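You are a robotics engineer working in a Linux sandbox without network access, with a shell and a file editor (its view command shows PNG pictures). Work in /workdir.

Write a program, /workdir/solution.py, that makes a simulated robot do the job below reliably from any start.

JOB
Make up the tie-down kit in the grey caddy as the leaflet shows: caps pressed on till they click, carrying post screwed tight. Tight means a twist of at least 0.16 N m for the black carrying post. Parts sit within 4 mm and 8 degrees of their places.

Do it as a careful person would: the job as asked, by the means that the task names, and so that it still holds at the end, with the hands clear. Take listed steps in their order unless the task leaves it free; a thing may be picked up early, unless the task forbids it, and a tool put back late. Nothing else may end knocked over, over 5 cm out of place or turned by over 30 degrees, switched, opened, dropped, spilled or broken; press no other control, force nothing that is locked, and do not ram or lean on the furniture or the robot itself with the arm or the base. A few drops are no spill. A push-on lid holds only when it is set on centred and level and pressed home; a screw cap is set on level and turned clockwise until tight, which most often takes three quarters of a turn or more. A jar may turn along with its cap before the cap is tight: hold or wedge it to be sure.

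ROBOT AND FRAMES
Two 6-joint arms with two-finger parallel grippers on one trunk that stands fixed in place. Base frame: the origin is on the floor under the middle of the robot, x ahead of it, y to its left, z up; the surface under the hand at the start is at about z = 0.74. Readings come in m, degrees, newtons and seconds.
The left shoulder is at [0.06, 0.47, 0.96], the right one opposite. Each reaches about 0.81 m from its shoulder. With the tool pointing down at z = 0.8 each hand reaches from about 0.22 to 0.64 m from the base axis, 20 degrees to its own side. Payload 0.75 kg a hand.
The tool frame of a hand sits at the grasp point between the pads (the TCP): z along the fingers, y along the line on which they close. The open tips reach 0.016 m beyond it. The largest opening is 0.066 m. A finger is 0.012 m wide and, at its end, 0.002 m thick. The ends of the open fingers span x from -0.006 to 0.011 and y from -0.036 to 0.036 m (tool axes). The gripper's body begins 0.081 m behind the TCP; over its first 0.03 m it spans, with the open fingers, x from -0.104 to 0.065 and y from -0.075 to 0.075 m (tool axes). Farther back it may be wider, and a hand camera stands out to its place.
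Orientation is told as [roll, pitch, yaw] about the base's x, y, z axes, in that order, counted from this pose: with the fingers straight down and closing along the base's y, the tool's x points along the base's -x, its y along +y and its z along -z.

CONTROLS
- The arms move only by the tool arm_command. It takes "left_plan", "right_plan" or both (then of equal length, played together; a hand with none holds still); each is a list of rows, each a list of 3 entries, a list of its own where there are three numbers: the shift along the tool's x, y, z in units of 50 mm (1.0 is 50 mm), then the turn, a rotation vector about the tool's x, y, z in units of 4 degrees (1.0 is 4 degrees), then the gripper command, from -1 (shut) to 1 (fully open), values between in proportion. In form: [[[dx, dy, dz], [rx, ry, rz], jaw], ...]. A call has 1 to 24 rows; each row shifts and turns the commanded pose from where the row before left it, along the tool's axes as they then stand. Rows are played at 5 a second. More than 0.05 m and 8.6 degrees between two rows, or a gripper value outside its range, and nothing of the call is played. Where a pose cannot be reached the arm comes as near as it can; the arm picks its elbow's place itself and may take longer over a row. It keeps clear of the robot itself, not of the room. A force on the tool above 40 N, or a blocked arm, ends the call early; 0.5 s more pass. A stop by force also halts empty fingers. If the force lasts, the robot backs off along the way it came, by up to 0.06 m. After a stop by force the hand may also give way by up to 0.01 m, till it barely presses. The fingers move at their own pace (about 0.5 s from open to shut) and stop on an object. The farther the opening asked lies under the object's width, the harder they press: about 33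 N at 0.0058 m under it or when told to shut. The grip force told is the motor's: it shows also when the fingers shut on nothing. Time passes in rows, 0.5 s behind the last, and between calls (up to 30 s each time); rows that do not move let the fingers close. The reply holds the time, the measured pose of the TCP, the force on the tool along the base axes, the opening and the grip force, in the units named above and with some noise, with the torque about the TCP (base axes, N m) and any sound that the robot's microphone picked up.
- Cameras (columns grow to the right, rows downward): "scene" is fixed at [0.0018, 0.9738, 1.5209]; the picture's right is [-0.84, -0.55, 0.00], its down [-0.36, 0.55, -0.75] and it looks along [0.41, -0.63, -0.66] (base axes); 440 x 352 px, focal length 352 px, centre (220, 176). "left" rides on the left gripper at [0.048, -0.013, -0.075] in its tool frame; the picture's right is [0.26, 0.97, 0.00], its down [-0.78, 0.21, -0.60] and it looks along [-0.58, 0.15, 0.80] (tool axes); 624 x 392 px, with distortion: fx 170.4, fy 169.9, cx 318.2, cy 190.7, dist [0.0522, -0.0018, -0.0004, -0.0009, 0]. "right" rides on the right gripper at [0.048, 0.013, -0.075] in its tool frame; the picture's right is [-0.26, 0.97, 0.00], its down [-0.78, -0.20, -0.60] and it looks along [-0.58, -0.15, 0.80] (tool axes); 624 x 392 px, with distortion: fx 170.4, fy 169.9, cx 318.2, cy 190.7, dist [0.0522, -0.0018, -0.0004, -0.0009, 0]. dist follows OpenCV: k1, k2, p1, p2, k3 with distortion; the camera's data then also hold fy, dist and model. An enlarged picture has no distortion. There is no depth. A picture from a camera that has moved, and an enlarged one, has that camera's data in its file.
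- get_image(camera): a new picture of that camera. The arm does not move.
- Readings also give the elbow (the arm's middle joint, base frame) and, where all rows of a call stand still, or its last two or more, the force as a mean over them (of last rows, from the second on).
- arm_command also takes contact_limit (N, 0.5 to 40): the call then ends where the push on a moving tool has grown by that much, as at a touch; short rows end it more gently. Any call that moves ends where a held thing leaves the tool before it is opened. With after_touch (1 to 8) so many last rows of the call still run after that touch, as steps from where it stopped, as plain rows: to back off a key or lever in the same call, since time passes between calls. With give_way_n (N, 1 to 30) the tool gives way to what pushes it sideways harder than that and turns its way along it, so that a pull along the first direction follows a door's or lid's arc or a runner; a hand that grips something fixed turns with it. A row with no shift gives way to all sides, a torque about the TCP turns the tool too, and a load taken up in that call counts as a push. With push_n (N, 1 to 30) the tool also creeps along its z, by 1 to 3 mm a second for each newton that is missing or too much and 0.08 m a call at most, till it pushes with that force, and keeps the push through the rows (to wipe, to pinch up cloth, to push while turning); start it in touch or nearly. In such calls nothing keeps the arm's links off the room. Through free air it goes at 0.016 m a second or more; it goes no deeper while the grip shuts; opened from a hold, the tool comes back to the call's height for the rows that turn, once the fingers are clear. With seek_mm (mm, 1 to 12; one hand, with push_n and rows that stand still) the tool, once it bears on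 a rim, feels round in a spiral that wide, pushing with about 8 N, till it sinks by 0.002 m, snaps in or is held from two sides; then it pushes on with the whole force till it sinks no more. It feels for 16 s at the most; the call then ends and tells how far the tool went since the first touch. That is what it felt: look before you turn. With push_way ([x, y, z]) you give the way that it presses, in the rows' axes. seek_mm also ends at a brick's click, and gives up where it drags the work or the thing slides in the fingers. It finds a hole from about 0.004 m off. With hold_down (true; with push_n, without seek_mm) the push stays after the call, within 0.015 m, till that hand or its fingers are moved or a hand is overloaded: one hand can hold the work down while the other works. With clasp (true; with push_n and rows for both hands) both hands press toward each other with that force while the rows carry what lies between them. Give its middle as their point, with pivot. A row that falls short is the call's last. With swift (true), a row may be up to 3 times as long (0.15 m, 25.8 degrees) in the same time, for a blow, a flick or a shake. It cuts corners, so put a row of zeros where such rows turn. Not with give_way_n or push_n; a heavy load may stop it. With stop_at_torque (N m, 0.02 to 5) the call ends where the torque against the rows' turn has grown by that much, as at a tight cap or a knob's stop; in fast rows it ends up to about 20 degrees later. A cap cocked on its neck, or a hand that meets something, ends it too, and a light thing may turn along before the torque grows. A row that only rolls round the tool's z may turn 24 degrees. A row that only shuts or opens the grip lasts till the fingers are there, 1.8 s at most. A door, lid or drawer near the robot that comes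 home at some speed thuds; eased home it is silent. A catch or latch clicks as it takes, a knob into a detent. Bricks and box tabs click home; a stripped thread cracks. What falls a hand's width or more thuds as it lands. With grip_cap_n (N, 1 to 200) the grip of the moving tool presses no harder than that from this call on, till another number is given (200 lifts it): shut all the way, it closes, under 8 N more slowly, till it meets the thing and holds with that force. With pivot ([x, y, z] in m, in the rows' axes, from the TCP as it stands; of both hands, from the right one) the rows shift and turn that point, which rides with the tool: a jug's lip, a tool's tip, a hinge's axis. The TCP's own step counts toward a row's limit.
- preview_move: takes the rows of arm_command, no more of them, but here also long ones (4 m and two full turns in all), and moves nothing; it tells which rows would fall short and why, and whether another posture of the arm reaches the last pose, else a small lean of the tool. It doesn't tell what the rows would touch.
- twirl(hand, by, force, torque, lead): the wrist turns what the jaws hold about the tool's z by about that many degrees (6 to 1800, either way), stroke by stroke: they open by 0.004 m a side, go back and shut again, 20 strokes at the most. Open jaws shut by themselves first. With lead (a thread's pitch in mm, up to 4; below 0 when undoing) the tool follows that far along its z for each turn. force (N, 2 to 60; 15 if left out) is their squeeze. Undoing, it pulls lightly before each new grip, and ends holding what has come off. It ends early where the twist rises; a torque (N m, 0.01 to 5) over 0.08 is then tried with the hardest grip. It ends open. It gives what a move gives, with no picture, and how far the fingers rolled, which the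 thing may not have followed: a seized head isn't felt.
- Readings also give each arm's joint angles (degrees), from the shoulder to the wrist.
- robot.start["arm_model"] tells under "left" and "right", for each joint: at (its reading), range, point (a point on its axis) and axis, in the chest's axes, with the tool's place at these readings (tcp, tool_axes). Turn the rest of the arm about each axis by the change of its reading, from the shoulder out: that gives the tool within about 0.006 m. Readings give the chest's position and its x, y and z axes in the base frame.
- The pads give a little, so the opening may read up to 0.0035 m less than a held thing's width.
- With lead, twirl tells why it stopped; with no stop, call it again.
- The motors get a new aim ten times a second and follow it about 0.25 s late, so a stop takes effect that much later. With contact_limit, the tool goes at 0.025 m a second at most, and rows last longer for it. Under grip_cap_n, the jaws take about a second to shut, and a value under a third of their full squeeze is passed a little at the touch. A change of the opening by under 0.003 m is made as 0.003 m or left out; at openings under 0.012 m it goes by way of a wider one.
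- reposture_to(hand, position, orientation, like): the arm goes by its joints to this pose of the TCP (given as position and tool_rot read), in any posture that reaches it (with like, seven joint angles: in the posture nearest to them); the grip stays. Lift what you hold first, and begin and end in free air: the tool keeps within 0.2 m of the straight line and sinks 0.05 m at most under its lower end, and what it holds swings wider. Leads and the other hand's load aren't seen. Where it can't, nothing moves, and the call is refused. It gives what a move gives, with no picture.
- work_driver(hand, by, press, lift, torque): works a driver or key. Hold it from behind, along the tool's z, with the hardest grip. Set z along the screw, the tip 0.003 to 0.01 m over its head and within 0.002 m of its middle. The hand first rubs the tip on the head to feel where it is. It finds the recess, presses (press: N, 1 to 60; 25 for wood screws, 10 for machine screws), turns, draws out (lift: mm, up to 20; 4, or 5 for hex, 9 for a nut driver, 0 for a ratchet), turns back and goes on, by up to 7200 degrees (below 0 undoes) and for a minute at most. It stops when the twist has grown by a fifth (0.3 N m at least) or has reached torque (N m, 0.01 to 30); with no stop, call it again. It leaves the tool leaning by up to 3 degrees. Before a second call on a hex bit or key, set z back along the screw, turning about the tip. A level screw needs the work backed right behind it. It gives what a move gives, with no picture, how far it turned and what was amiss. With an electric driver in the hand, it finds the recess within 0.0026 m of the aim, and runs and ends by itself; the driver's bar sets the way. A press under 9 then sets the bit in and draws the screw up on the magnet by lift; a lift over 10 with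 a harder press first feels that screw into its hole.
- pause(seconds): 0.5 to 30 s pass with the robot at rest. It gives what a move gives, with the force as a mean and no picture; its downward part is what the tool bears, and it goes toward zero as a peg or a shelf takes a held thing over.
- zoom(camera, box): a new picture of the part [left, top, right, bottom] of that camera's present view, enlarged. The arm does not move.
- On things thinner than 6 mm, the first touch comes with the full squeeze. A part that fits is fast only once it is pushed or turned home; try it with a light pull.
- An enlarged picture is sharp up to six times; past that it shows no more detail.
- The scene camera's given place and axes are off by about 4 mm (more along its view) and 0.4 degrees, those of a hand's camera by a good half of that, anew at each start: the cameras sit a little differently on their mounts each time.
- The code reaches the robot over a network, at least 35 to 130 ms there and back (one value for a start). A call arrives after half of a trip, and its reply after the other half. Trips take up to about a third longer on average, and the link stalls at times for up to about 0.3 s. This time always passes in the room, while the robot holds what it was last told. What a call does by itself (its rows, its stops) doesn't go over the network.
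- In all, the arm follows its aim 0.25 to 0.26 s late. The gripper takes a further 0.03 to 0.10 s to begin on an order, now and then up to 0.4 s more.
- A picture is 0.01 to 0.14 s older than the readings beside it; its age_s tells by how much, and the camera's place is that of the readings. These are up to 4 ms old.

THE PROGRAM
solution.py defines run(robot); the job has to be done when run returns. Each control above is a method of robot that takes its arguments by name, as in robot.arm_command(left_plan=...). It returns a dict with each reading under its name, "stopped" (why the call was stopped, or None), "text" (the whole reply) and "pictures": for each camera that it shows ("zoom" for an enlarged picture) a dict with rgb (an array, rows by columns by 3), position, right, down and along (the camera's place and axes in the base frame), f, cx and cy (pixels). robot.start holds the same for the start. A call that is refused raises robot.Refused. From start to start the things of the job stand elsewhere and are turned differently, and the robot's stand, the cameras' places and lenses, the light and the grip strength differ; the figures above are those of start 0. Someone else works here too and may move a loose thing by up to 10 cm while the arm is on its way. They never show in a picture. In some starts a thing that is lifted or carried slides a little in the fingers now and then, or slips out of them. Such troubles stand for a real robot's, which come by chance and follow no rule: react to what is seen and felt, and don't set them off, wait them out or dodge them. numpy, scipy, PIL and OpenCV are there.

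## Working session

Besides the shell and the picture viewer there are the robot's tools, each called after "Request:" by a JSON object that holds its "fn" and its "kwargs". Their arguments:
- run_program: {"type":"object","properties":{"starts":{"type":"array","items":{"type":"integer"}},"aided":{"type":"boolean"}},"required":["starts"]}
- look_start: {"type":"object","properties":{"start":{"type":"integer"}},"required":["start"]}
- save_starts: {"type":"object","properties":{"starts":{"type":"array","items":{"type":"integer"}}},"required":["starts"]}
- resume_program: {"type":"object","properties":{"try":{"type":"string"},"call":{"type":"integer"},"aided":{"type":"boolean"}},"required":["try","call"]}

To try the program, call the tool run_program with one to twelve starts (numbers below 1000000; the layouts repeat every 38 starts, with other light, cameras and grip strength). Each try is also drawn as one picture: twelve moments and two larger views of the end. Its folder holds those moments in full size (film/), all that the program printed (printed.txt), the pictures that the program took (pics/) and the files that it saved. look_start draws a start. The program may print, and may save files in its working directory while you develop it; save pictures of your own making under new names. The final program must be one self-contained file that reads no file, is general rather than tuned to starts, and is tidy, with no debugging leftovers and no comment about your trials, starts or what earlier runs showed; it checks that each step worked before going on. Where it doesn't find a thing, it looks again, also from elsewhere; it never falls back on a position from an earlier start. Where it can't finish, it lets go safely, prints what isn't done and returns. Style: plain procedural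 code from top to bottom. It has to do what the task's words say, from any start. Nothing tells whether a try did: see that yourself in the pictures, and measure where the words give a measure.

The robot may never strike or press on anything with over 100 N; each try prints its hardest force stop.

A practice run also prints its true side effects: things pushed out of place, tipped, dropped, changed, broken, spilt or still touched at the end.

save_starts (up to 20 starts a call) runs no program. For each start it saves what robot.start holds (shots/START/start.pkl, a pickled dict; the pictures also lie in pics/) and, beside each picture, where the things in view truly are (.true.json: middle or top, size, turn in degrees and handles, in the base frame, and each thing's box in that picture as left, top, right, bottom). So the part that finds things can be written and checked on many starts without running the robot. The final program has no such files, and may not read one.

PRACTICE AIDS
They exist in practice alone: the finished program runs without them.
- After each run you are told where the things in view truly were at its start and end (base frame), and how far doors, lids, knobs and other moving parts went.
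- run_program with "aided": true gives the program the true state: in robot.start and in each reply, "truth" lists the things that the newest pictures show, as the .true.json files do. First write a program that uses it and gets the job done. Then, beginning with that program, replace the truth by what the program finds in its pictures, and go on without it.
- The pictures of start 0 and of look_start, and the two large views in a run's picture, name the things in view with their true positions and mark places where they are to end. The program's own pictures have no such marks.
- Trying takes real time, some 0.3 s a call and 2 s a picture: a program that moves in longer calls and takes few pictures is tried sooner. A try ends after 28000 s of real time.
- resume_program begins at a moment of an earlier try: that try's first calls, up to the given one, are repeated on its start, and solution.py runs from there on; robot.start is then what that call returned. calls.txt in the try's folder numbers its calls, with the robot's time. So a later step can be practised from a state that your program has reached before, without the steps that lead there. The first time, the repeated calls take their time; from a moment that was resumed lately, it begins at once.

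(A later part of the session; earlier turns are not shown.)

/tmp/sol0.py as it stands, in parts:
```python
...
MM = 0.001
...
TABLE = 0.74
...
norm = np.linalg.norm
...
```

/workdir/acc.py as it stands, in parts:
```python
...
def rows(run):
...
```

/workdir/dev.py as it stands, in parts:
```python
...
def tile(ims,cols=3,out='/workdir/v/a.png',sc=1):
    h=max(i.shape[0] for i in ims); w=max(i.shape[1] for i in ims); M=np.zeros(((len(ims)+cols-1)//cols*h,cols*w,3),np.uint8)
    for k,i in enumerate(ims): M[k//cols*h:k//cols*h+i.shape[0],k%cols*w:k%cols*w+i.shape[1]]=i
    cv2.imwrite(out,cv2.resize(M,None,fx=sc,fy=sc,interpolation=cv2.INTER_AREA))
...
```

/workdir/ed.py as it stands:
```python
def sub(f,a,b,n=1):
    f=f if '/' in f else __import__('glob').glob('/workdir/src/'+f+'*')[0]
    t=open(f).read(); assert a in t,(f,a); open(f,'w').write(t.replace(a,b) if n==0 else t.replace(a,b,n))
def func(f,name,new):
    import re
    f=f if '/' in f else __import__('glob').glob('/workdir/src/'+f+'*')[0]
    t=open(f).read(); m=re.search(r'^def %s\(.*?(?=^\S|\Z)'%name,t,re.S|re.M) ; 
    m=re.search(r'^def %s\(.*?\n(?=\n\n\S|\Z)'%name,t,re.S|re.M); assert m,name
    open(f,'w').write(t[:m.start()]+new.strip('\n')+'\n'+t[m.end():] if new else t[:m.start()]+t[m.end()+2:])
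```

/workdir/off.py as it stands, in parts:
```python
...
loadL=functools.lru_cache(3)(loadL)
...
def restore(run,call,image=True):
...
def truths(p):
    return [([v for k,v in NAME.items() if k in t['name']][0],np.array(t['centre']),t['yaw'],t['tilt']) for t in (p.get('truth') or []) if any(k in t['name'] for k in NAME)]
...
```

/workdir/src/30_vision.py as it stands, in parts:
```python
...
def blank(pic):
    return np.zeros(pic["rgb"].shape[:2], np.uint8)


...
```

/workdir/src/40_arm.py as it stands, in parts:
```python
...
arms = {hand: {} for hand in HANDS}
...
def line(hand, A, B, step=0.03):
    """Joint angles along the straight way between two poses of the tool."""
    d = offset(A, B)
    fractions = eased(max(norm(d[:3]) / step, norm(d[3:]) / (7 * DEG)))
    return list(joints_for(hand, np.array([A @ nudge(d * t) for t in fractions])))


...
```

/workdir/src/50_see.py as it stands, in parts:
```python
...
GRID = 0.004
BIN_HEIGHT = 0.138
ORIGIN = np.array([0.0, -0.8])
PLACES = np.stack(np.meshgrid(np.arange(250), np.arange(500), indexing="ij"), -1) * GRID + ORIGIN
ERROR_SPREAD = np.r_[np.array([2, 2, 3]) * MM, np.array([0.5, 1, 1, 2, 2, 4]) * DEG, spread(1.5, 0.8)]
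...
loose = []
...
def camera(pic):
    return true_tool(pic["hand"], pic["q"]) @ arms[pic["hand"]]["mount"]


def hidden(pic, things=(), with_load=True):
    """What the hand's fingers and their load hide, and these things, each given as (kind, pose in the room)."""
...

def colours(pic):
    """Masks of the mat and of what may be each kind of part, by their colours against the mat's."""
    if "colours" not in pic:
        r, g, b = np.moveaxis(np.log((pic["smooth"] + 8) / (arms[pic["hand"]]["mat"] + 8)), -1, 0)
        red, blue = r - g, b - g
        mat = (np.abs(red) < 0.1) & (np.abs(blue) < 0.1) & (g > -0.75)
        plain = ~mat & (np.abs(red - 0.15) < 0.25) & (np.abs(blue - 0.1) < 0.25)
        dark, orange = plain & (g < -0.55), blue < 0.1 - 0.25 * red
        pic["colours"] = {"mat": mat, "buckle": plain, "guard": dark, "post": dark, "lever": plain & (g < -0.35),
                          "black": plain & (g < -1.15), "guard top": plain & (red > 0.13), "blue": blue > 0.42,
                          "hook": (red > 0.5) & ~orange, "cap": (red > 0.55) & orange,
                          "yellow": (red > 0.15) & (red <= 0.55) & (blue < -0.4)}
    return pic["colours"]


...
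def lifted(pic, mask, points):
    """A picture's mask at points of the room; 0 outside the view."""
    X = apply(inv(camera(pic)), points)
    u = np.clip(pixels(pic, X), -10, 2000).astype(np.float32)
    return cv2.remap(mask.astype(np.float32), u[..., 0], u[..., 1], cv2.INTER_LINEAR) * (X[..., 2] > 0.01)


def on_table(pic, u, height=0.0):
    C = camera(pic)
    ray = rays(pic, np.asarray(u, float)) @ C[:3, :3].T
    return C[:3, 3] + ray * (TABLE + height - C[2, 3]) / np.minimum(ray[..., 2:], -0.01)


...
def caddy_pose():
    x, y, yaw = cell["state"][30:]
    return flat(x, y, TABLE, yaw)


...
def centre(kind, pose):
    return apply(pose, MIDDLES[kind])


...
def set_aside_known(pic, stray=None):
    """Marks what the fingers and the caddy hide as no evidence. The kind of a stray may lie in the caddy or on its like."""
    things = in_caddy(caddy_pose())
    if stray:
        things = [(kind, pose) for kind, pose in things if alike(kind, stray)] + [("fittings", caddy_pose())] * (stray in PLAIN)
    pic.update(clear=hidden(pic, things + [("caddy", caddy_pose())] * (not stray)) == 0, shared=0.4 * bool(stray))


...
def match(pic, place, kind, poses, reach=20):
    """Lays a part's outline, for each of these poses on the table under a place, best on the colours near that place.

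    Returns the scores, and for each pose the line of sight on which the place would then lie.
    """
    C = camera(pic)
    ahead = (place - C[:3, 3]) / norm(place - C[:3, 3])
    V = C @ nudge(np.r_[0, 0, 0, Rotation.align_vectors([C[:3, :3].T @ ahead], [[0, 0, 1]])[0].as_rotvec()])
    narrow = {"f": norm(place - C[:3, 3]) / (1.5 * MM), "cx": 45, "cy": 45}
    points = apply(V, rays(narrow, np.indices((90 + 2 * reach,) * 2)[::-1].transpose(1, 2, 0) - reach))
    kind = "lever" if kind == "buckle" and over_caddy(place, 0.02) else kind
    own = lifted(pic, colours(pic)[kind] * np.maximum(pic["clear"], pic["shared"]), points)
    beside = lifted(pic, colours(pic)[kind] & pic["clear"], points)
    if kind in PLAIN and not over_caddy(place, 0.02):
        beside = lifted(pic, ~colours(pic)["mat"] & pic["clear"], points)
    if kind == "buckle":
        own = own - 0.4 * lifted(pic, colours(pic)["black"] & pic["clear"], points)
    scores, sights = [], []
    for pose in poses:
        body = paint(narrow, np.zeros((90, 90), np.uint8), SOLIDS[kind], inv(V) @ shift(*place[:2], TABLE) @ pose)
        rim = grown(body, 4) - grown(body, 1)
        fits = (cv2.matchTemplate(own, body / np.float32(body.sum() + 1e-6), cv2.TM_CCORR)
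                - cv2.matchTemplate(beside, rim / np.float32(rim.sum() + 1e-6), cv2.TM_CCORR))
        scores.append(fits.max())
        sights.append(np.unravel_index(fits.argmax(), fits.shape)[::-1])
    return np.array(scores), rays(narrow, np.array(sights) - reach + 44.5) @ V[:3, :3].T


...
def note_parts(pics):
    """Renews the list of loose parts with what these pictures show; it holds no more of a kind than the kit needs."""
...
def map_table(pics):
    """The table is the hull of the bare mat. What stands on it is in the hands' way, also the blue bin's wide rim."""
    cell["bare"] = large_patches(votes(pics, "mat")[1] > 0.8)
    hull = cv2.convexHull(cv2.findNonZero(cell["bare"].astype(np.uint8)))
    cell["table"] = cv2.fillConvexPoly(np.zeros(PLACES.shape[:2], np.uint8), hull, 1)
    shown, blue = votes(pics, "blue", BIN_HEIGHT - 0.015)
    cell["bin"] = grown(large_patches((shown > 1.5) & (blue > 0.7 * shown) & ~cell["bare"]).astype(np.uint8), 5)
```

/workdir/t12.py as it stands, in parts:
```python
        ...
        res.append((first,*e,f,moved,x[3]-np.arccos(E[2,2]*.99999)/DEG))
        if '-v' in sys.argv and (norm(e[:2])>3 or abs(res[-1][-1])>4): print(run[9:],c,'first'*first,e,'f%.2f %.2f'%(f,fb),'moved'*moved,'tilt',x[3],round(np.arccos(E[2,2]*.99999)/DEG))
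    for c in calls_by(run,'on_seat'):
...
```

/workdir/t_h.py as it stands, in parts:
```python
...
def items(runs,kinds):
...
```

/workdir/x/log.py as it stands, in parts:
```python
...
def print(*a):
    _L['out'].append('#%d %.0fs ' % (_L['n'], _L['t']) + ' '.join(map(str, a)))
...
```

View /workdir/v/a.png

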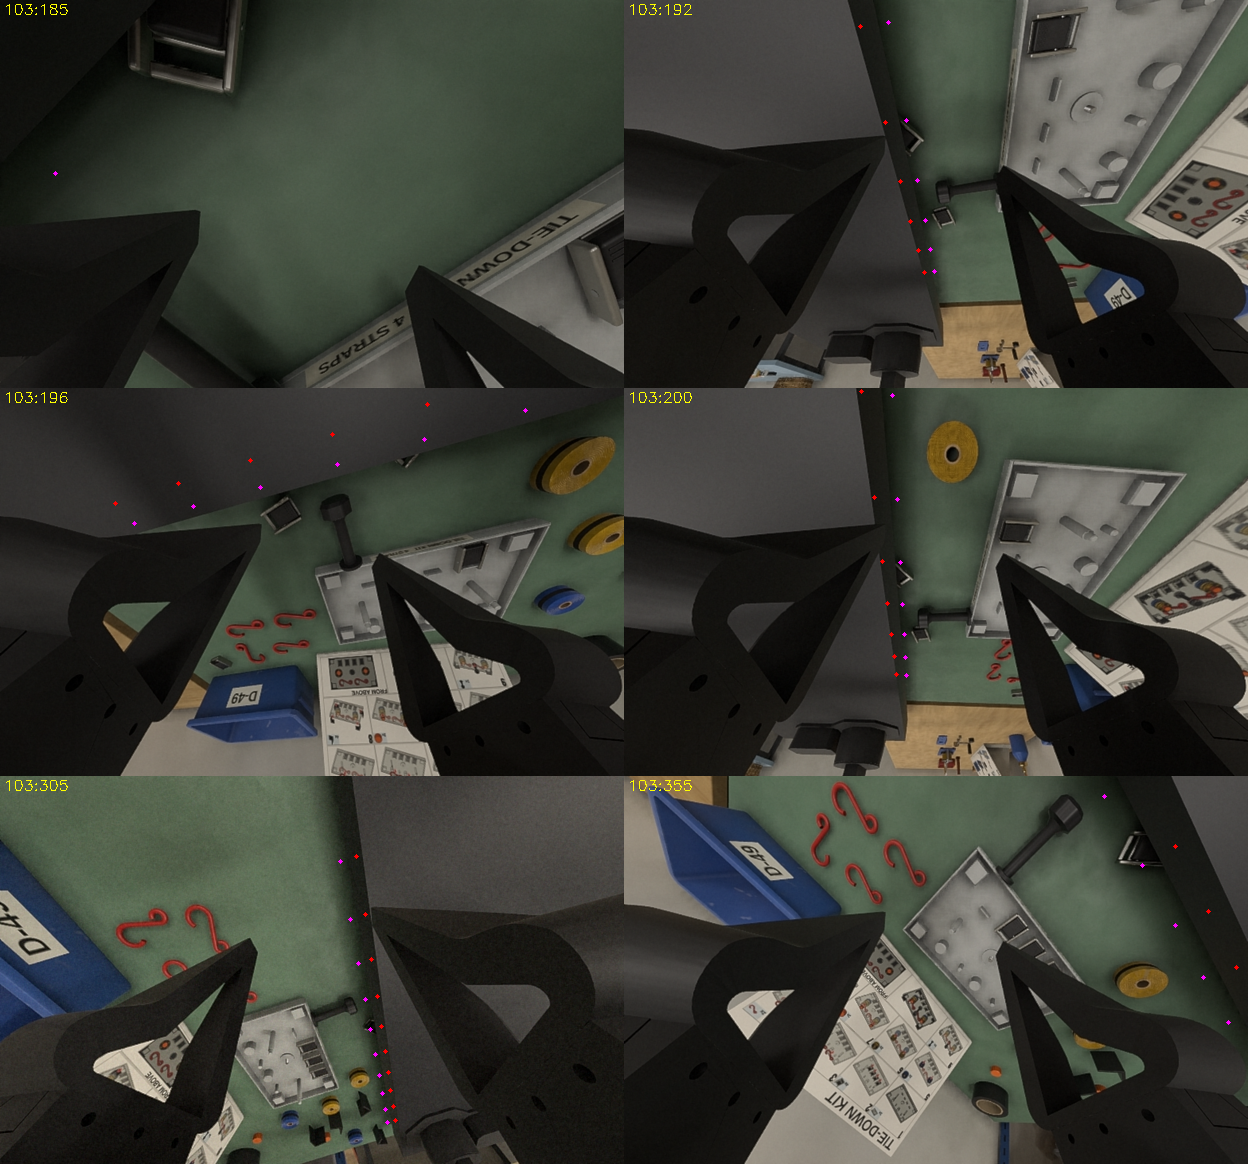

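```bash
cd /workdir && cat > t64.py <<'EOF'
# plate edge: for each picture the x at z=0.79 of the silhouette and the slope
exec(open('off.py').read())
np.set_printoptions(precision=1,suppress=True,linewidth=200)
for run in sys.argv[1:]:
    L=loadL(run); cs=[c for c,P in L['pics'].items() if P['by'][-1] in('look_round','look_near') and P['zoom']==1][:34]
    pics=[restore(run,c) for c in cs]; restore(run,max(L['pics']),False); rows=[]
    for p in pics:
        C=camera(p)[:3,3]; G=np.stack(np.meshgrid(.10+np.arange(140)*.001,C[1]+np.arange(-120,120,4)*.001,indexing='ij'),-1); P3=np.dstack([G,np.full(G.shape[:2],.79)])
        r,g,b=np.moveaxis(np.log((p['smooth']+8)/(arms[p['hand']]['mat']+8)),-1,0)
        ok=lifted(p,hidden(p)==0,P3).min(0)>.99; ok&=np.abs(G[0,:,1])<.45
        if ok.sum()<15: continue
        v=lifted(p,r-g,P3)[:,ok].mean(1); d=v[:-4]-v[4:]; k=d.argmax(); 
        if d[k]>.04: rows.append((.102+k*.001,(C[0]-.102-k*.001)/(C[2]-.79),p['hand']=='left'))
    R=np.array(rows); print(run,' '.join('%s%.2f:%.0f'%('rl'[int(h)],s,x/MM) for x,s,h in sorted(rows,key=lambda r:r[1])))
EOF
(ulimit -v 3000000; timeout 550 python3 t64.py 028_start103 028_start80 028_start107 028_start108 028_start97 028_start109)
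```

```text
028_start103 l0.24:182 l0.24:182 r0.30:183 r0.38:161 r0.43:185 r0.44:185
028_start80 r0.29:190 r0.40:193
028_start107 l-0.24:184 l0.07:174 r0.31:180 r0.44:183 l0.45:180 l0.48:180 l0.71:184
028_start108 r0.23:205 r0.24:206 l0.24:205 l0.26:206 r0.35:211 r0.36:212
028_start97 
028_start109 
```

```bash
cd /workdir && cat > t65.py <<'EOF'
exec(open('off.py').read())
ims=[]
for run in sys.argv[1:]:
    L=loadL(run); cs=[c for c,P in L['pics'].items() if P['by'][-1] in('look_round','look_near') and P['zoom']==1][:34]
    pics=[restore(run,c) for c in cs]; restore(run,max(L['pics']),False); rows=[]
    for p in pics:
        C=camera(p)[:3,3]; G=np.stack(np.meshgrid(.25-np.arange(320)*.0005,C[1]+np.arange(-160,160,4)*.001,indexing='ij'),-1); P3=np.dstack([G,np.full(G.shape[:2],.79)])
        ok=lifted(p,hidden(p)==0,P3)[100:220].min(0)>.99; ok&=np.abs(G[0,:,1])<.45
        if ok.sum()<15: continue
        im=np.dstack([lifted(p,p['rgb'][...,k],P3) for k in (2,1,0)]); im=(255*(im/255)**.55).astype(np.uint8); s=(C[0]-.17)/(C[2]-.79)
        for x in (.14,.16,.18,.2): cv2.line(im,(0,int((.25-x)*2000)),(8,int((.25-x)*2000)),(0,255,255),1)
        cv2.putText(im,'%s%.2f'%(p['hand'][0],s),(3,14),0,.45,(0,255,255),1); rows.append((s,im))
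    rows=[im for s,im in sorted(rows,key=lambda r:r[0])][:18]; ims.append(np.hstack(rows+[rows[0]*0]*(18-len(rows))))
cv2.imwrite('v/a.png',np.vstack(ims))
EOF
(ulimit -v 3000000; timeout 550 python3 t65.py 028_start103 028_start107 028_start108)
```

```text
(no output)
```

View /workdir/v/a.png

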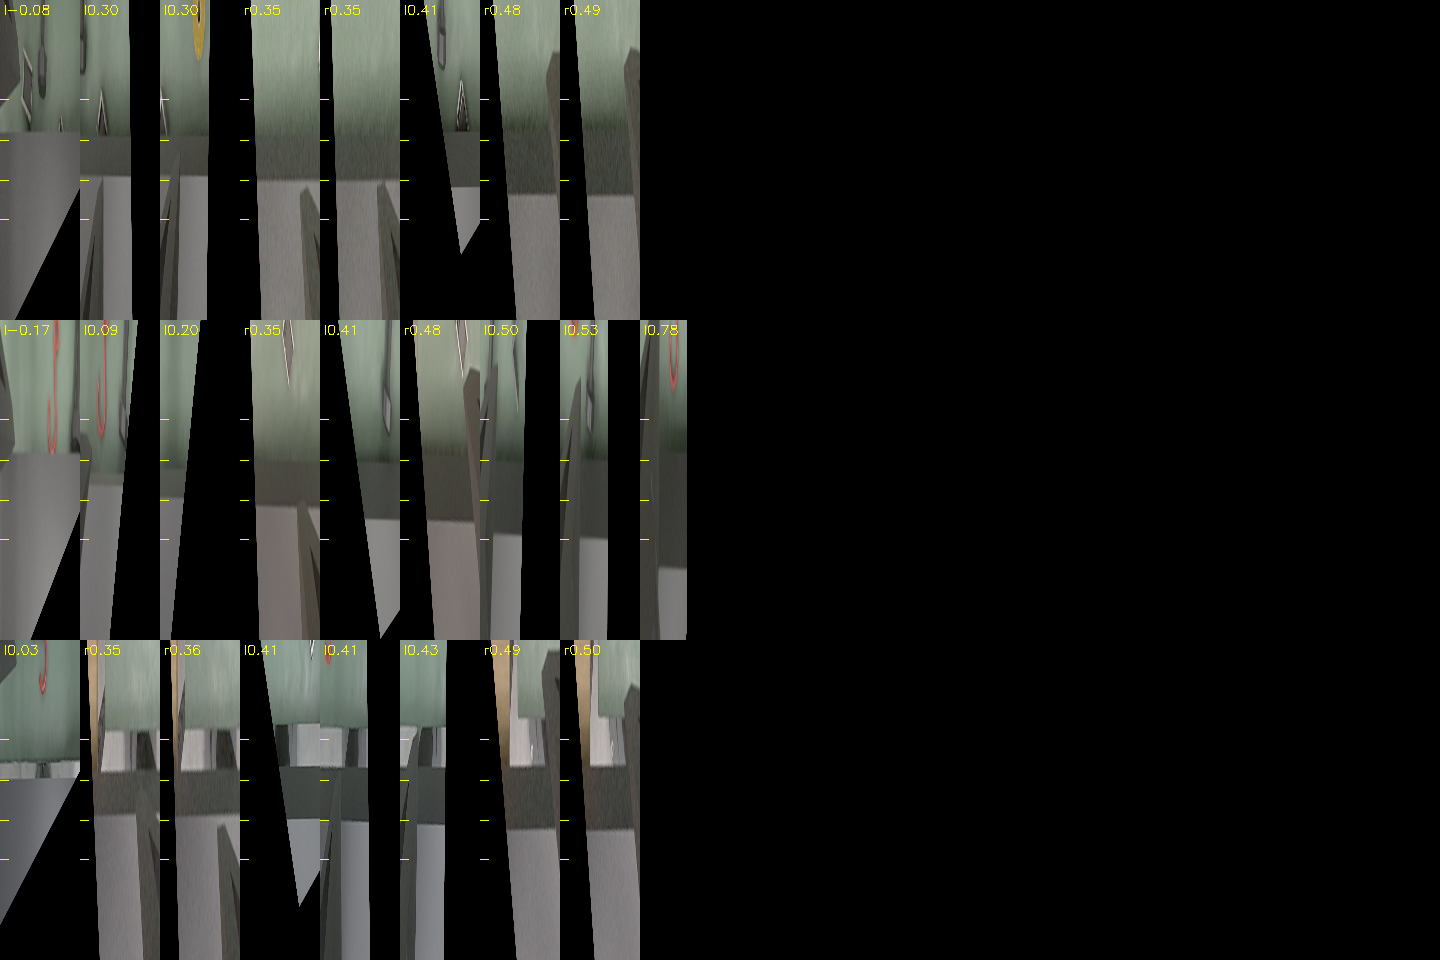

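```bash
cd /workdir && cat > t66.py <<'EOF'
exec(open('off.py').read())
np.set_printoptions(precision=2,suppress=True,linewidth=200)
xs=np.array([.16,.17,.18,.19,.2,.21,.22,.24,.26,.3]); print(' '*14,xs)
for run in sys.argv[1:]:
    L=loadL(run); cs=[c for c,P in L['pics'].items() if P['by'][-1] in('look_round','look_near') and P['zoom']==1][:24]
    pics=[restore(run,c) for c in cs]; restore(run,max(L['pics']),False); rows=[]
    for p in pics:
        C=camera(p)[:3,3]; G=np.stack(np.meshgrid(xs,C[1]+np.arange(-200,200,4)*.001,indexing='ij'),-1); P3=np.dstack([G,np.full(G.shape[:2],TABLE)])
        ok=(lifted(p,hidden(p)==0,P3)>.99)&(np.abs(G[...,1])<.45)&(G[...,0]+(C[0]-G[...,0])*.033/(C[2]-TABLE)>.181)&(C[0]>.2)
        v=lifted(p,p['smooth'][...,1],P3)/arms[p['hand']]['mat'][1]; rows.append(np.where(ok,v,np.nan))
    R=np.hstack(rows)
    import warnings; warnings.simplefilter('ignore')
    print(run.ljust(14),np.nanmedian(R,1))
EOF
(ulimit -v 3000000; timeout 550 python3 t66.py 028_start103 028_start107 028_start80 028_start104 028_start106 028_start97 028_start93 028_start109 026_start101 026_start88 026_start90 026_start77)
```

```text
               [0.16 0.17 0.18 0.19 0.2  0.21 0.22 0.24 0.26 0.3 ]
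028_start103   [ nan 0.28 0.48 0.62 0.77 0.92 1.   1.03 1.04 1.05]
028_start107   [0.19 0.39 0.53 0.68 0.83 0.95 0.99 1.05 1.06 1.03]
028_start80    [0.18 0.24 0.3  0.38 0.56 0.75 0.94 1.04 1.04 1.03]
028_start104   [1.25 0.69 0.63 0.56 0.7  0.87 0.96 1.01 0.99 1.02]
028_start106   [ nan 0.64 0.66 0.77 0.9  0.98 1.01 1.06 1.07 1.07]
028_start97    [ nan 0.86 0.73 0.69 0.57 0.5  0.4  0.93 1.11 1.11]
028_start93    [0.25 0.95 0.61 0.58 0.56 0.54 0.51 0.45 1.05 1.07]
028_start109   [ nan 0.54 0.61 0.7  0.71 0.69 0.65 0.7  1.05 1.05]
026_start101   [ nan 0.69 0.67 0.74 0.88 1.01 1.06 1.09 1.08 1.05]
026_start88    [ nan 0.86 0.78 0.73 0.77 0.59 0.61 0.93 1.02 1.03]
026_start90    [ nan 0.38 0.51 0.63 0.76 0.91 0.96 1.03 1.02 1.02]
026_start77    [ nan 0.73 0.52 0.46 0.86 1.01 1.09 1.13 1.1  1.02]
```

```bash
cd /workdir && cat > e.py <<'EOF'
from ed import *
sub('50','''def colours(pic):
    """Masks of the mat and of what may be each kind of part, by their colours against the mat's."""
    if "colours" not in pic:
        r, g, b = np.moveaxis(np.log((pic["smooth"] + 8) / (arms[pic["hand"]]["mat"] + 8)), -1, 0)
''','''def all_pixels(rows, columns):
    return np.indices((rows, columns))[::-1].transpose(1, 2, 0)


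def behind_plate(pic):
    """What the plate hides on which the arms stand; its lip juts out a little above the table."""
    spots = np.array([on_table(pic, all_pixels(*blank(pic).shape), height) for height in (0.033, 0.103)])
    return ((spots[..., 0] < LIP + 6 * MM) & (np.abs(spots[..., 1]) < 0.56)).any(0)


def shade(pic):
    """The share of the light that reaches the table at each pixel; it is dim along the plate's lip."""
    x, y, _ = np.moveaxis(on_table(pic, all_pixels(*blank(pic).shape)), -1, 0)
    r, g, _ = np.moveaxis(pic["smooth"] / arms[pic["hand"]]["mat"], -1, 0)
    mat = (r < 1.12 * g) & (x < LIP + 0.06) & (np.abs(y) < 0.56) & (hidden(pic) == 0) & ~behind_plate(pic)
    strips = LIP + np.arange(-0.03, 0.06, 0.005)
    levels = [g[mat][np.abs(x[mat] - strip) < 0.003] for strip in strips]
    known = [(strip, min(1, np.percentile(level, 40))) for strip, level in zip(strips, levels) if len(level) > 40]
    dim = np.interp(x, *zip(*known, (LIP + 0.06, 1)))
    return 1 - (1 - dim) * np.clip((0.6 - np.abs(y)) / 0.06, 0, 1)


def colours(pic):
    """Masks of the mat and of what may be each kind of part, by their colours against the mat's."""
    if "colours" not in pic:
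        lit = pic["smooth"] / shade(pic)[..., None]
        r, g, b = np.moveaxis(np.log((lit + 8) / (arms[pic["hand"]]["mat"] + 8)), -1, 0)
''')
sub('50','BIN_HEIGHT = 0.138\n','BIN_HEIGHT = 0.138\nLIP = 0.177\n')
sub('50','''    pic.update(clear=hidden(pic, things + [("caddy", caddy_pose())] * (not stray)) == 0, shared=0.4 * bool(stray))
''','''    things += [("caddy", caddy_pose())] * (not stray)
    pic.update(clear=(hidden(pic, things) == 0) & ~behind_plate(pic), shared=0.4 * bool(stray))
''')
sub('50','np.indices((90 + 2 * reach,) * 2)[::-1].transpose(1, 2, 0) - reach','all_pixels(90 + 2 * reach, 90 + 2 * reach) - reach')
sub('50','Marks what the fingers and the caddy hide as no evidence. The kind of a stray may lie in the caddy or on its like.','Marks what the robot and the caddy hide as no evidence. The kind of a stray may lie in the caddy or on its like.')
EOF
PYTHONPATH=. python3 e.py; cat > t67.py <<'EOF'
# colour classes: t67.py run:call ...
exec(open('off.py').read())
ims=[]
for a in sys.argv[1:]:
    run,c=a.split(':'); p=restore(run,int(c)); restore(run,max(int(c),min(k for k,P in loadL(run)['pics'].items() if 'inspect' in P['by'])),False)
    t0=time.time(); C=colours(p); t1=time.time(); set_aside_known(p); print('%.2f %.2f'%(t1-t0,time.time()-t1),end=' ')
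    im=np.clip(p['smooth']/shade(p)[...,None],0,255)[...,::-1].astype(np.uint8).copy(); m=np.zeros_like(im); m[C['mat']]=0,90,0; m[C['buckle']]=200,200,200; m[C['guard']]=0,0,200; m[~p['clear']]//=3
    cv2.putText(im,a[9:],(3,14),0,.5,(0,255,255),1); ims+=[im,m]
tile(ims,2 if len(ims)<=6 else 4,sc=1 if len(ims)<=6 else .62)
EOF
(ulimit -v 3000000; timeout 550 python3 t67.py 028_start103:185 028_start103:355 028_start103:192 028_start80:24 028_start80:41 028_start80:45 028_start80:16 028_start93:20 028_start108:20 028_start97:41)
```

```text
0.09 0.02 0.04 0.02 0.04 0.02 0.04 0.02 0.04 0.02 0.04 0.02 0.04 0.01 0.04 0.02 0.05 0.02 0.04 0.02 
```

View /workdir/v/a.png

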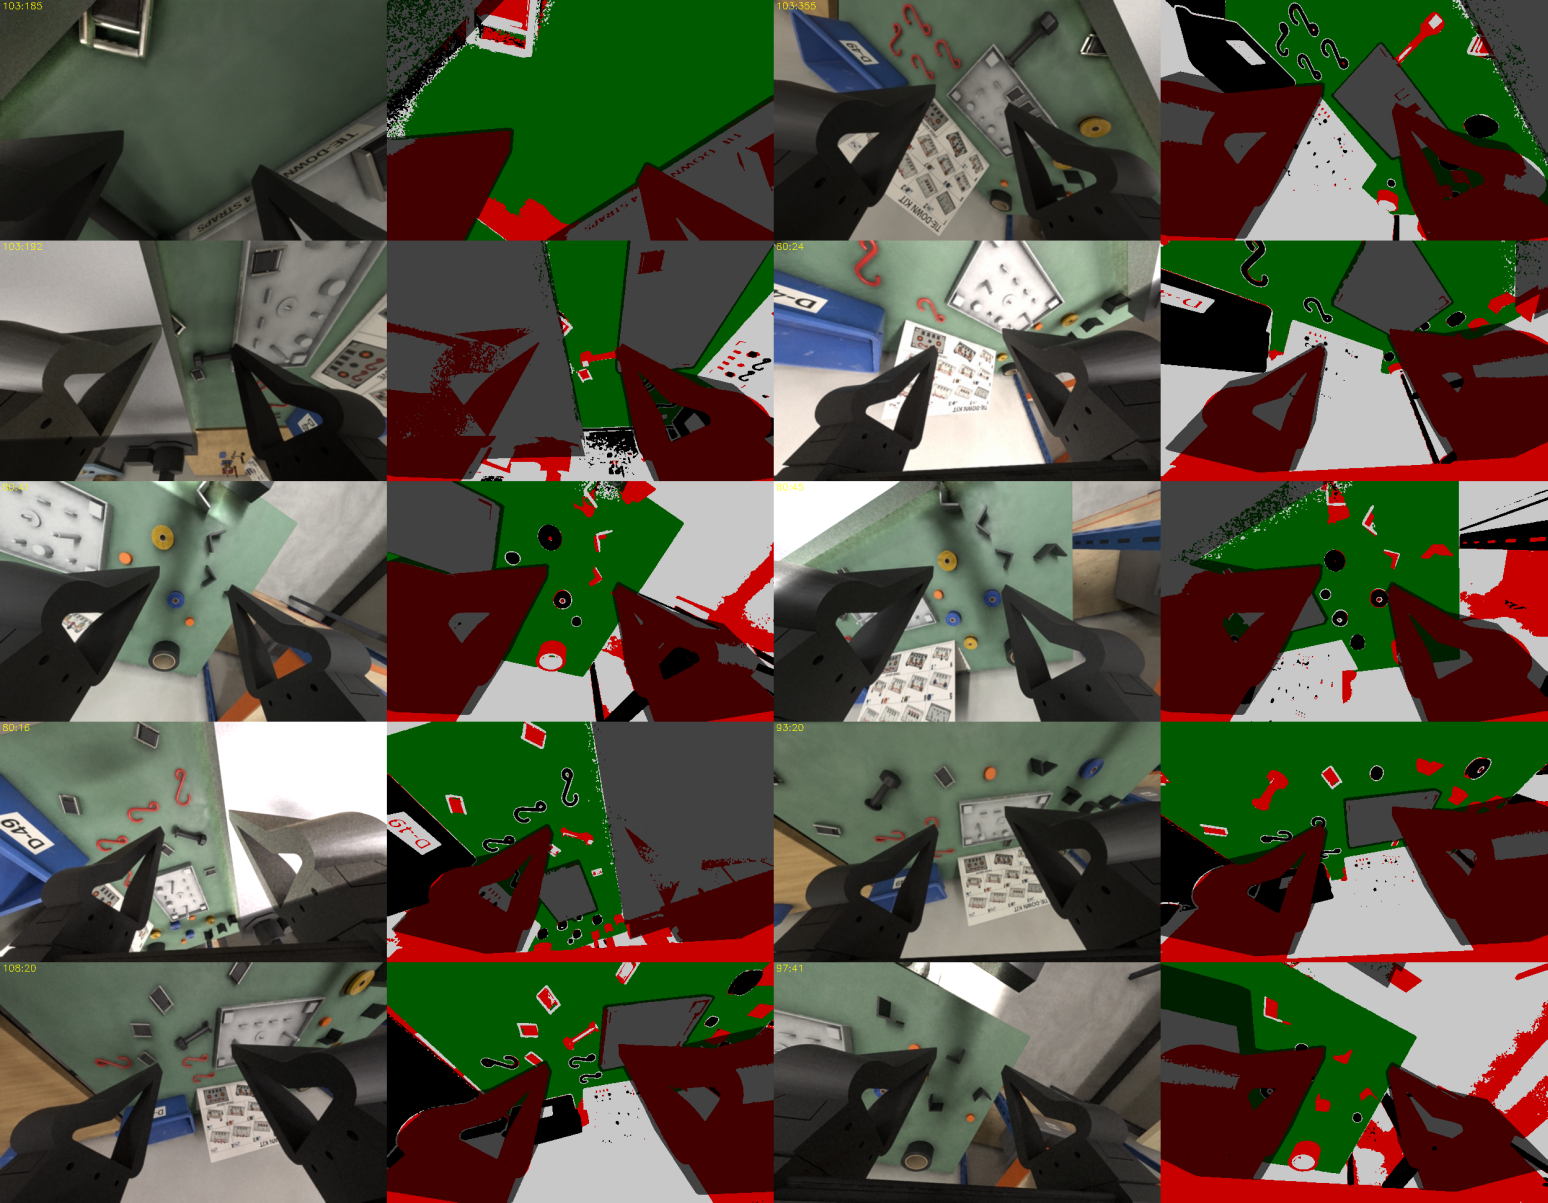

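```bash
cd /workdir && cat > e.py <<'EOF'
from ed import *
func('50','shade','''
def mat_shades(pic):
    """The colour that bare mat would have at each pixel; it is dim along the plate's lip."""
    usual = arms[pic["hand"]]["mat"]
    x, y, _ = np.moveaxis(on_table(pic, all_pixels(*blank(pic).shape)), -1, 0)
    r, g, _ = np.moveaxis(pic["smooth"] / usual, -1, 0)
    mat = (r < 1.12 * g) & (g < 1.1) & (x < LIP + 0.06) & (np.abs(y) < PLATE - 0.04) & (hidden(pic) == 0) & ~behind_plate(pic)
    samples = [(strip, pic["smooth"][mat][np.abs(x[mat] - strip) < 0.003]) for strip in LIP + np.arange(-0.03, 0.06, 0.005)]
    strips, shades = zip(*[(strip, np.median(rgb, 0)) for strip, rgb in samples if len(rgb) > 40], (LIP + 0.06, usual))
    dim = np.dstack([np.interp(x, strips, channel) for channel in np.transpose(shades)])
    return usual + (dim - usual) * np.clip((PLATE + 0.02 - np.abs(y[..., None])) / 0.06, 0, 1)
''')
sub('50','''        lit = pic["smooth"] / shade(pic)[..., None]
        r, g, b = np.moveaxis(np.log((lit + 8) / (arms[pic["hand"]]["mat"] + 8)), -1, 0)
''','''        r, g, b = np.moveaxis(np.log((pic["smooth"] + 8) / (mat_shades(pic) + 8)), -1, 0)
''')
sub('50','(np.abs(spots[..., 1]) < 0.56)','(np.abs(spots[..., 1]) < PLATE)')
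sub('50','LIP = 0.177\n','LIP, PLATE = 0.177, 0.6\n')
sub('/workdir/t67.py',"im=np.clip(p['smooth']/shade(p)[...,None],0,255)","im=np.clip(255*(p['smooth']/255)**.7,0,255)")
EOF
PYTHONPATH=. python3 e.py; (ulimit -v 3000000; timeout 550 python3 t67.py 028_start103:185 028_start80:41 028_start80:45 )
```

```text
0.10 0.02 0.05 0.02 0.05 0.02 
```

View /workdir/v/a.png

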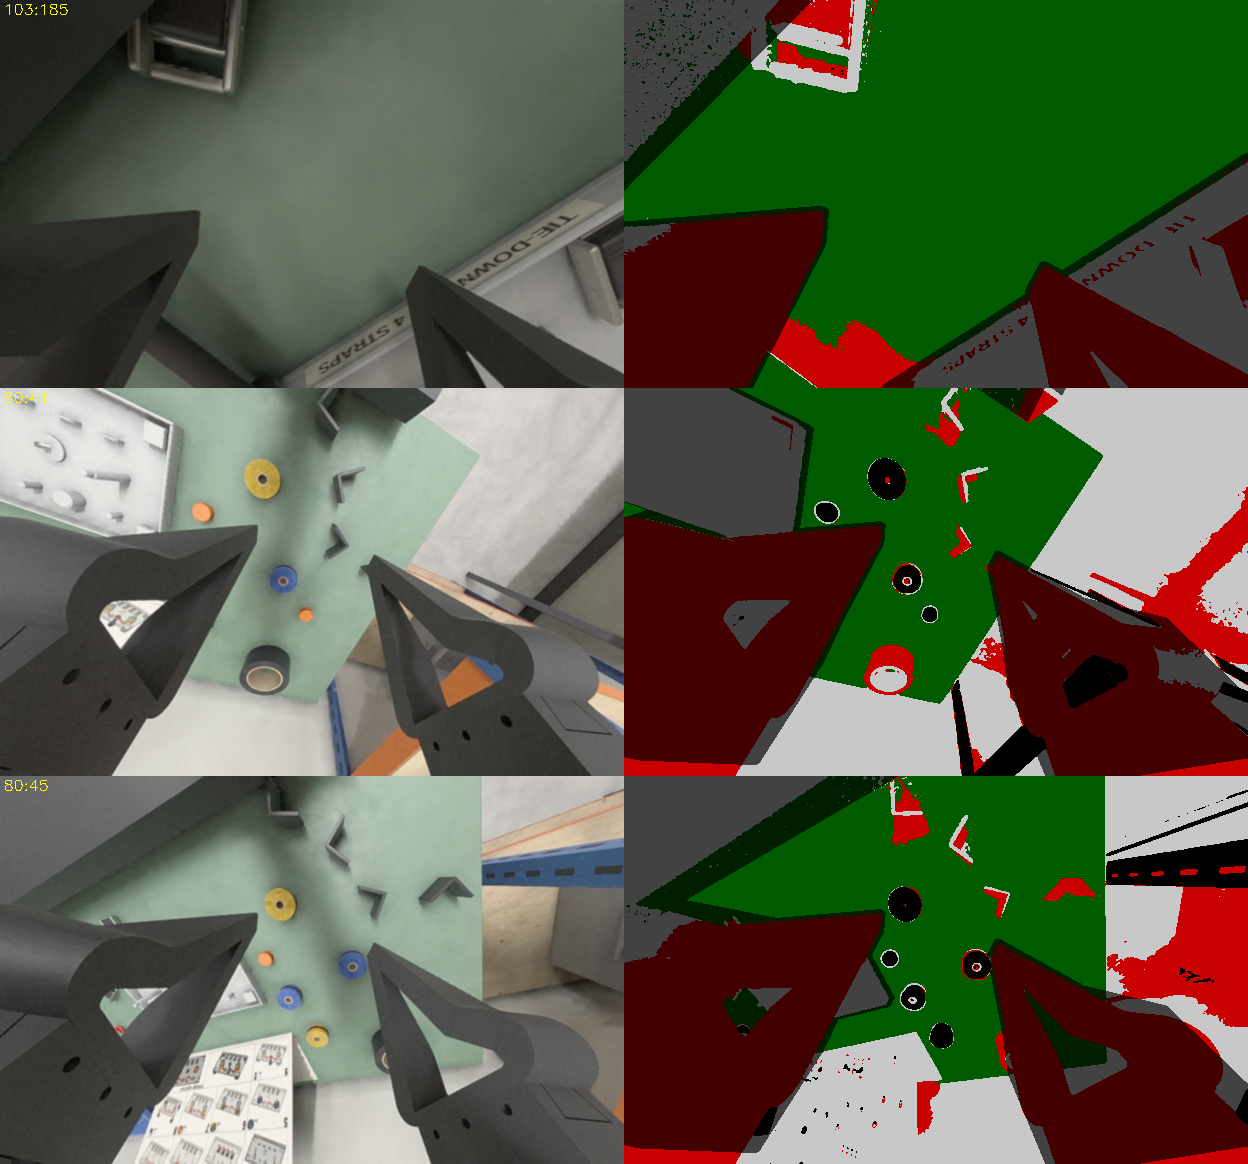

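```bash
cd /workdir && cat > sv.py <<'EOF'
# survey recall: sv.py RUN|PREFIX ...
exec(open('off.py').read())
np.set_printoptions(precision=0,suppress=True,linewidth=200)
if os.environ.get('X'): exec(open(os.environ['X']).read())
import collections; S=collections.defaultdict(list)
for pre in sys.argv[1:]:
  for d in sorted(glob.glob('runs/'+pre+('' if 'start' in pre else '*'))):
    run=os.path.basename(d); L=loadL(run); c0=min(k for k,P in L['pics'].items() if 'inspect' in P['by'] or 'draw_caddy_near' in P['by'])
    cs=[c for c,P in L['pics'].items() if 'look_round' in P['by'] and P['zoom']==1 and c<c0]
    pics=[restore(run,c) for c in cs]; restore(run,c0,False); loose.clear(); t0=time.time()
    T={}
    for p in pics:
        for k,c,yaw,tilt in truths(p):
            if k!='caddy': T[k,round(c[0],3),round(c[1],3)]=c
    map_table(pics); note_parts(pics); out=[]; used=set()
    for (k,*_),c in T.items():
        m=[(norm(centre(k,p['pose'])[:2]-c[:2]),n) for n,p in enumerate(loose) if p['kind']==k]
        if m and min(m)[0]<.03: used.add(min(m)[1]); s=loose[min(m)[1]]['score']; S[k].append(s); out+=['%s%s %.2f'%(k,c[:2]/MM,s)]*int(s<.55)
        else: out.append('MISSED %s%s'%(k,c[:2]/MM))
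    out+=['EXTRA %s%s %.2f'%(p['kind'],centre(p['kind'],p['pose'])[:2]/MM,p['score']) for n,p in enumerate(loose) if n not in used]
    print(run[4:],len(T),len(loose),'%.0fs'%(time.time()-t0),' '.join(out),flush=True)
print(' '.join('%s %.2f/%.2f'%(k,np.median(v),np.percentile(v,5)) for k,v in S.items()))
EOF
(ulimit -v 3000000; timeout 570 python3 sv.py 028 026)
```

```text
start103 15 19 23s EXTRA cap[629. 416.] 0.86 EXTRA cap[417. 541.] 0.86 EXTRA buckle[ 352. -272.] 0.85 EXTRA post[264. -14.] 0.63
start104 15 19 32s guard[318. 570.] 0.49 EXTRA cap[319. 383.] 0.84 EXTRA cap[490. 492.] 0.83 EXTRA buckle[ 537. -139.] 0.77 EXTRA post[326.  24.] 0.65
start105 15 19 31s EXTRA cap[298. 805.] 0.84 EXTRA cap[672. 369.] 0.84 EXTRA buckle[ 483. -239.] 0.84 EXTRA post[351.  95.] 0.79
start106 15 19 28s guard[322. 592.] 0.37 EXTRA cap[297. 462.] 0.86 EXTRA buckle[ 305. -175.] 0.82 EXTRA post[ 379. -259.] 0.81 EXTRA cap[310. 524.] 0.81
start107 15 19 28s MISSED guard[326. 549.] EXTRA cap[464. 374.] 0.85 EXTRA buckle[357. -84.] 0.84 EXTRA cap[391. 381.] 0.83 EXTRA post[238. 115.] 0.52 EXTRA guard[240. 205.] 0.42
start108 15 19 29s MISSED guard[291. 582.] EXTRA cap[415. 496.] 0.87 EXTRA cap[546. 556.] 0.82 EXTRA buckle[303. -60.] 0.82 EXTRA post[394.   7.] 0.60 EXTRA guard[366.  67.] 0.49
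start109 15 19 28s EXTRA cap[466. 547.] 0.84 EXTRA buckle[330. -19.] 0.84 EXTRA post[ 380. -211.] 0.83 EXTRA cap[442. 786.] 0.81
start80 15 19 24s guard[279. 569.] 0.39 EXTRA cap[422. 363.] 0.80 EXTRA cap[550. 605.] 0.80 EXTRA buckle[385. -95.] 0.79 EXTRA post[ 286. -120.] 0.71
start93 15 19 23s EXTRA cap[342.  80.] 0.84 EXTRA cap[582. 572.] 0.84 EXTRA post[ 361. -195.] 0.81 EXTRA buckle[ 453. -389.] 0.79
start97 15 19 22s EXTRA buckle[ 337. -364.] 0.91 EXTRA cap[408. 405.] 0.83 EXTRA cap[579. 657.] 0.82 EXTRA post[325. -95.] 0.78
start101 15 19 21s guard[243. 393.] 0.48 EXTRA cap[473. 346.] 0.83 EXTRA cap[301. 115.] 0.81 EXTRA buckle[297. -93.] 0.75 EXTRA post[ 279. -462.] 0.74
start113 15 19 17s EXTRA cap[342. 587.] 0.83 EXTRA cap[551. 568.] 0.82 EXTRA buckle[454. 119.] 0.80 EXTRA post[305. -93.] 0.74
start45 15 19 24s EXTRA cap[447. 509.] 0.86 EXTRA cap[550. 715.] 0.84 EXTRA buckle[ 337. -117.] 0.84 EXTRA post[292. 125.] 0.69
start52 15 19 21s MISSED guard[283. 619.] EXTRA buckle[ 480. -145.] 0.83 EXTRA cap[577. 671.] 0.80 EXTRA cap[293. 907.] 0.75 EXTRA post[329.  -2.] 0.70 EXTRA guard[325. 404.] 0.56
start64 15 19 21s guard[279. 586.] 0.53 EXTRA cap[383. 397.] 0.85 EXTRA cap[497. 405.] 0.85 EXTRA buckle[404. -28.] 0.83 EXTRA post[ 258. -153.] 0.66
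start77 15 19 25s guard[287. 299.] 0.52 EXTRA cap[614. 399.] 0.83 EXTRA cap[247. 691.] 0.83 EXTRA buckle[ 513. -203.] 0.82 EXTRA post[ 304. -175.] 0.71
start88 15 19 20s EXTRA buckle[ 321. -301.] 0.91 EXTRA cap[612. 437.] 0.86 EXTRA cap[571. 612.] 0.84 EXTRA post[ 421. -203.] 0.72
start90 15 19 22s guard[283. 619.] 0.48 EXTRA buckle[ 483. -147.] 0.84 EXTRA cap[578. 671.] 0.81 EXTRA cap[293. 906.] 0.75 EXTRA post[329.  -2.] 0.64
start91 15 19 25s EXTRA cap[607. 460.] 0.83 EXTRA buckle[ 256. -111.] 0.82 EXTRA cap[362. 540.] 0.81 EXTRA post[271.  20.] 0.65
start97 15 19 24s MISSED guard[342. 333.] EXTRA buckle[ 337. -364.] 0.90 EXTRA cap[578. 656.] 0.83 EXTRA cap[410. 405.] 0.83 EXTRA post[326. -98.] 0.78 EXTRA guard[344. 302.] 0.63
guard 0.73/0.49 blue 0.74/0.71 hook 0.85/0.77 buckle 0.81/0.64 yellow 0.72/0.68
```

```bash
cd /workdir && cat > e.py <<'EOF'
from ed import *
sub('/workdir/sv.py',"for n,p in enumerate(loose) if n not in used]","for n,p in enumerate(loose) if n not in used and (p['kind'] not in('cap','post','buckle') or p['score']<.66)]; S['post']+=[p['score'] for p in loose if p['kind']=='post']")
sub('50','''    if kind == "buckle":
        own = own - 0.4 * lifted(pic, colours(pic)["black"] & pic["clear"], points)
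''','''        own = np.maximum(own, 0.8 * lifted(pic, colours(pic)["sheen"] & pic["clear"], points))
    if kind == "buckle":
        own = own - 0.4 * lifted(pic, colours(pic)["black"] & pic["clear"], points)
''')
sub('50','''"guard top": plain & (red > 0.13), "blue"''','''"guard top": plain & (red > 0.13), "sheen": plain & (g < 0), "blue"''')
EOF
PYTHONPATH=. python3 e.py; (ulimit -v 3000000; timeout 570 python3 sv.py 028 > a.txt & timeout 570 python3 sv.py 026 > b.txt; wait); cat a.txt b.txt
```

```text
start103 15 19 18s 
start104 15 19 23s 
start105 15 19 23s 
start106 15 19 20s 
start107 15 19 20s guard[326. 549.] 0.54
start108 15 19 21s guard[291. 582.] 0.52
start109 15 19 21s 
start80 15 19 19s 
start93 15 19 22s 
start97 15 19 24s 
guard 0.75/0.56 blue 0.74/0.71 hook 0.86/0.78 buckle 0.81/0.71 yellow 0.72/0.68 post 0.78/0.71
start101 15 19 22s 
start113 15 19 18s 
start45 15 19 26s 
start52 15 19 22s 
start64 15 19 21s 
start77 15 19 24s 
start88 15 19 20s 
start90 15 19 24s 
start91 15 19 27s 
start97 15 19 25s 
guard 0.74/0.61 blue 0.73/0.72 hook 0.84/0.71 buckle 0.81/0.63 yellow 0.72/0.68 post 0.78/0.73
```

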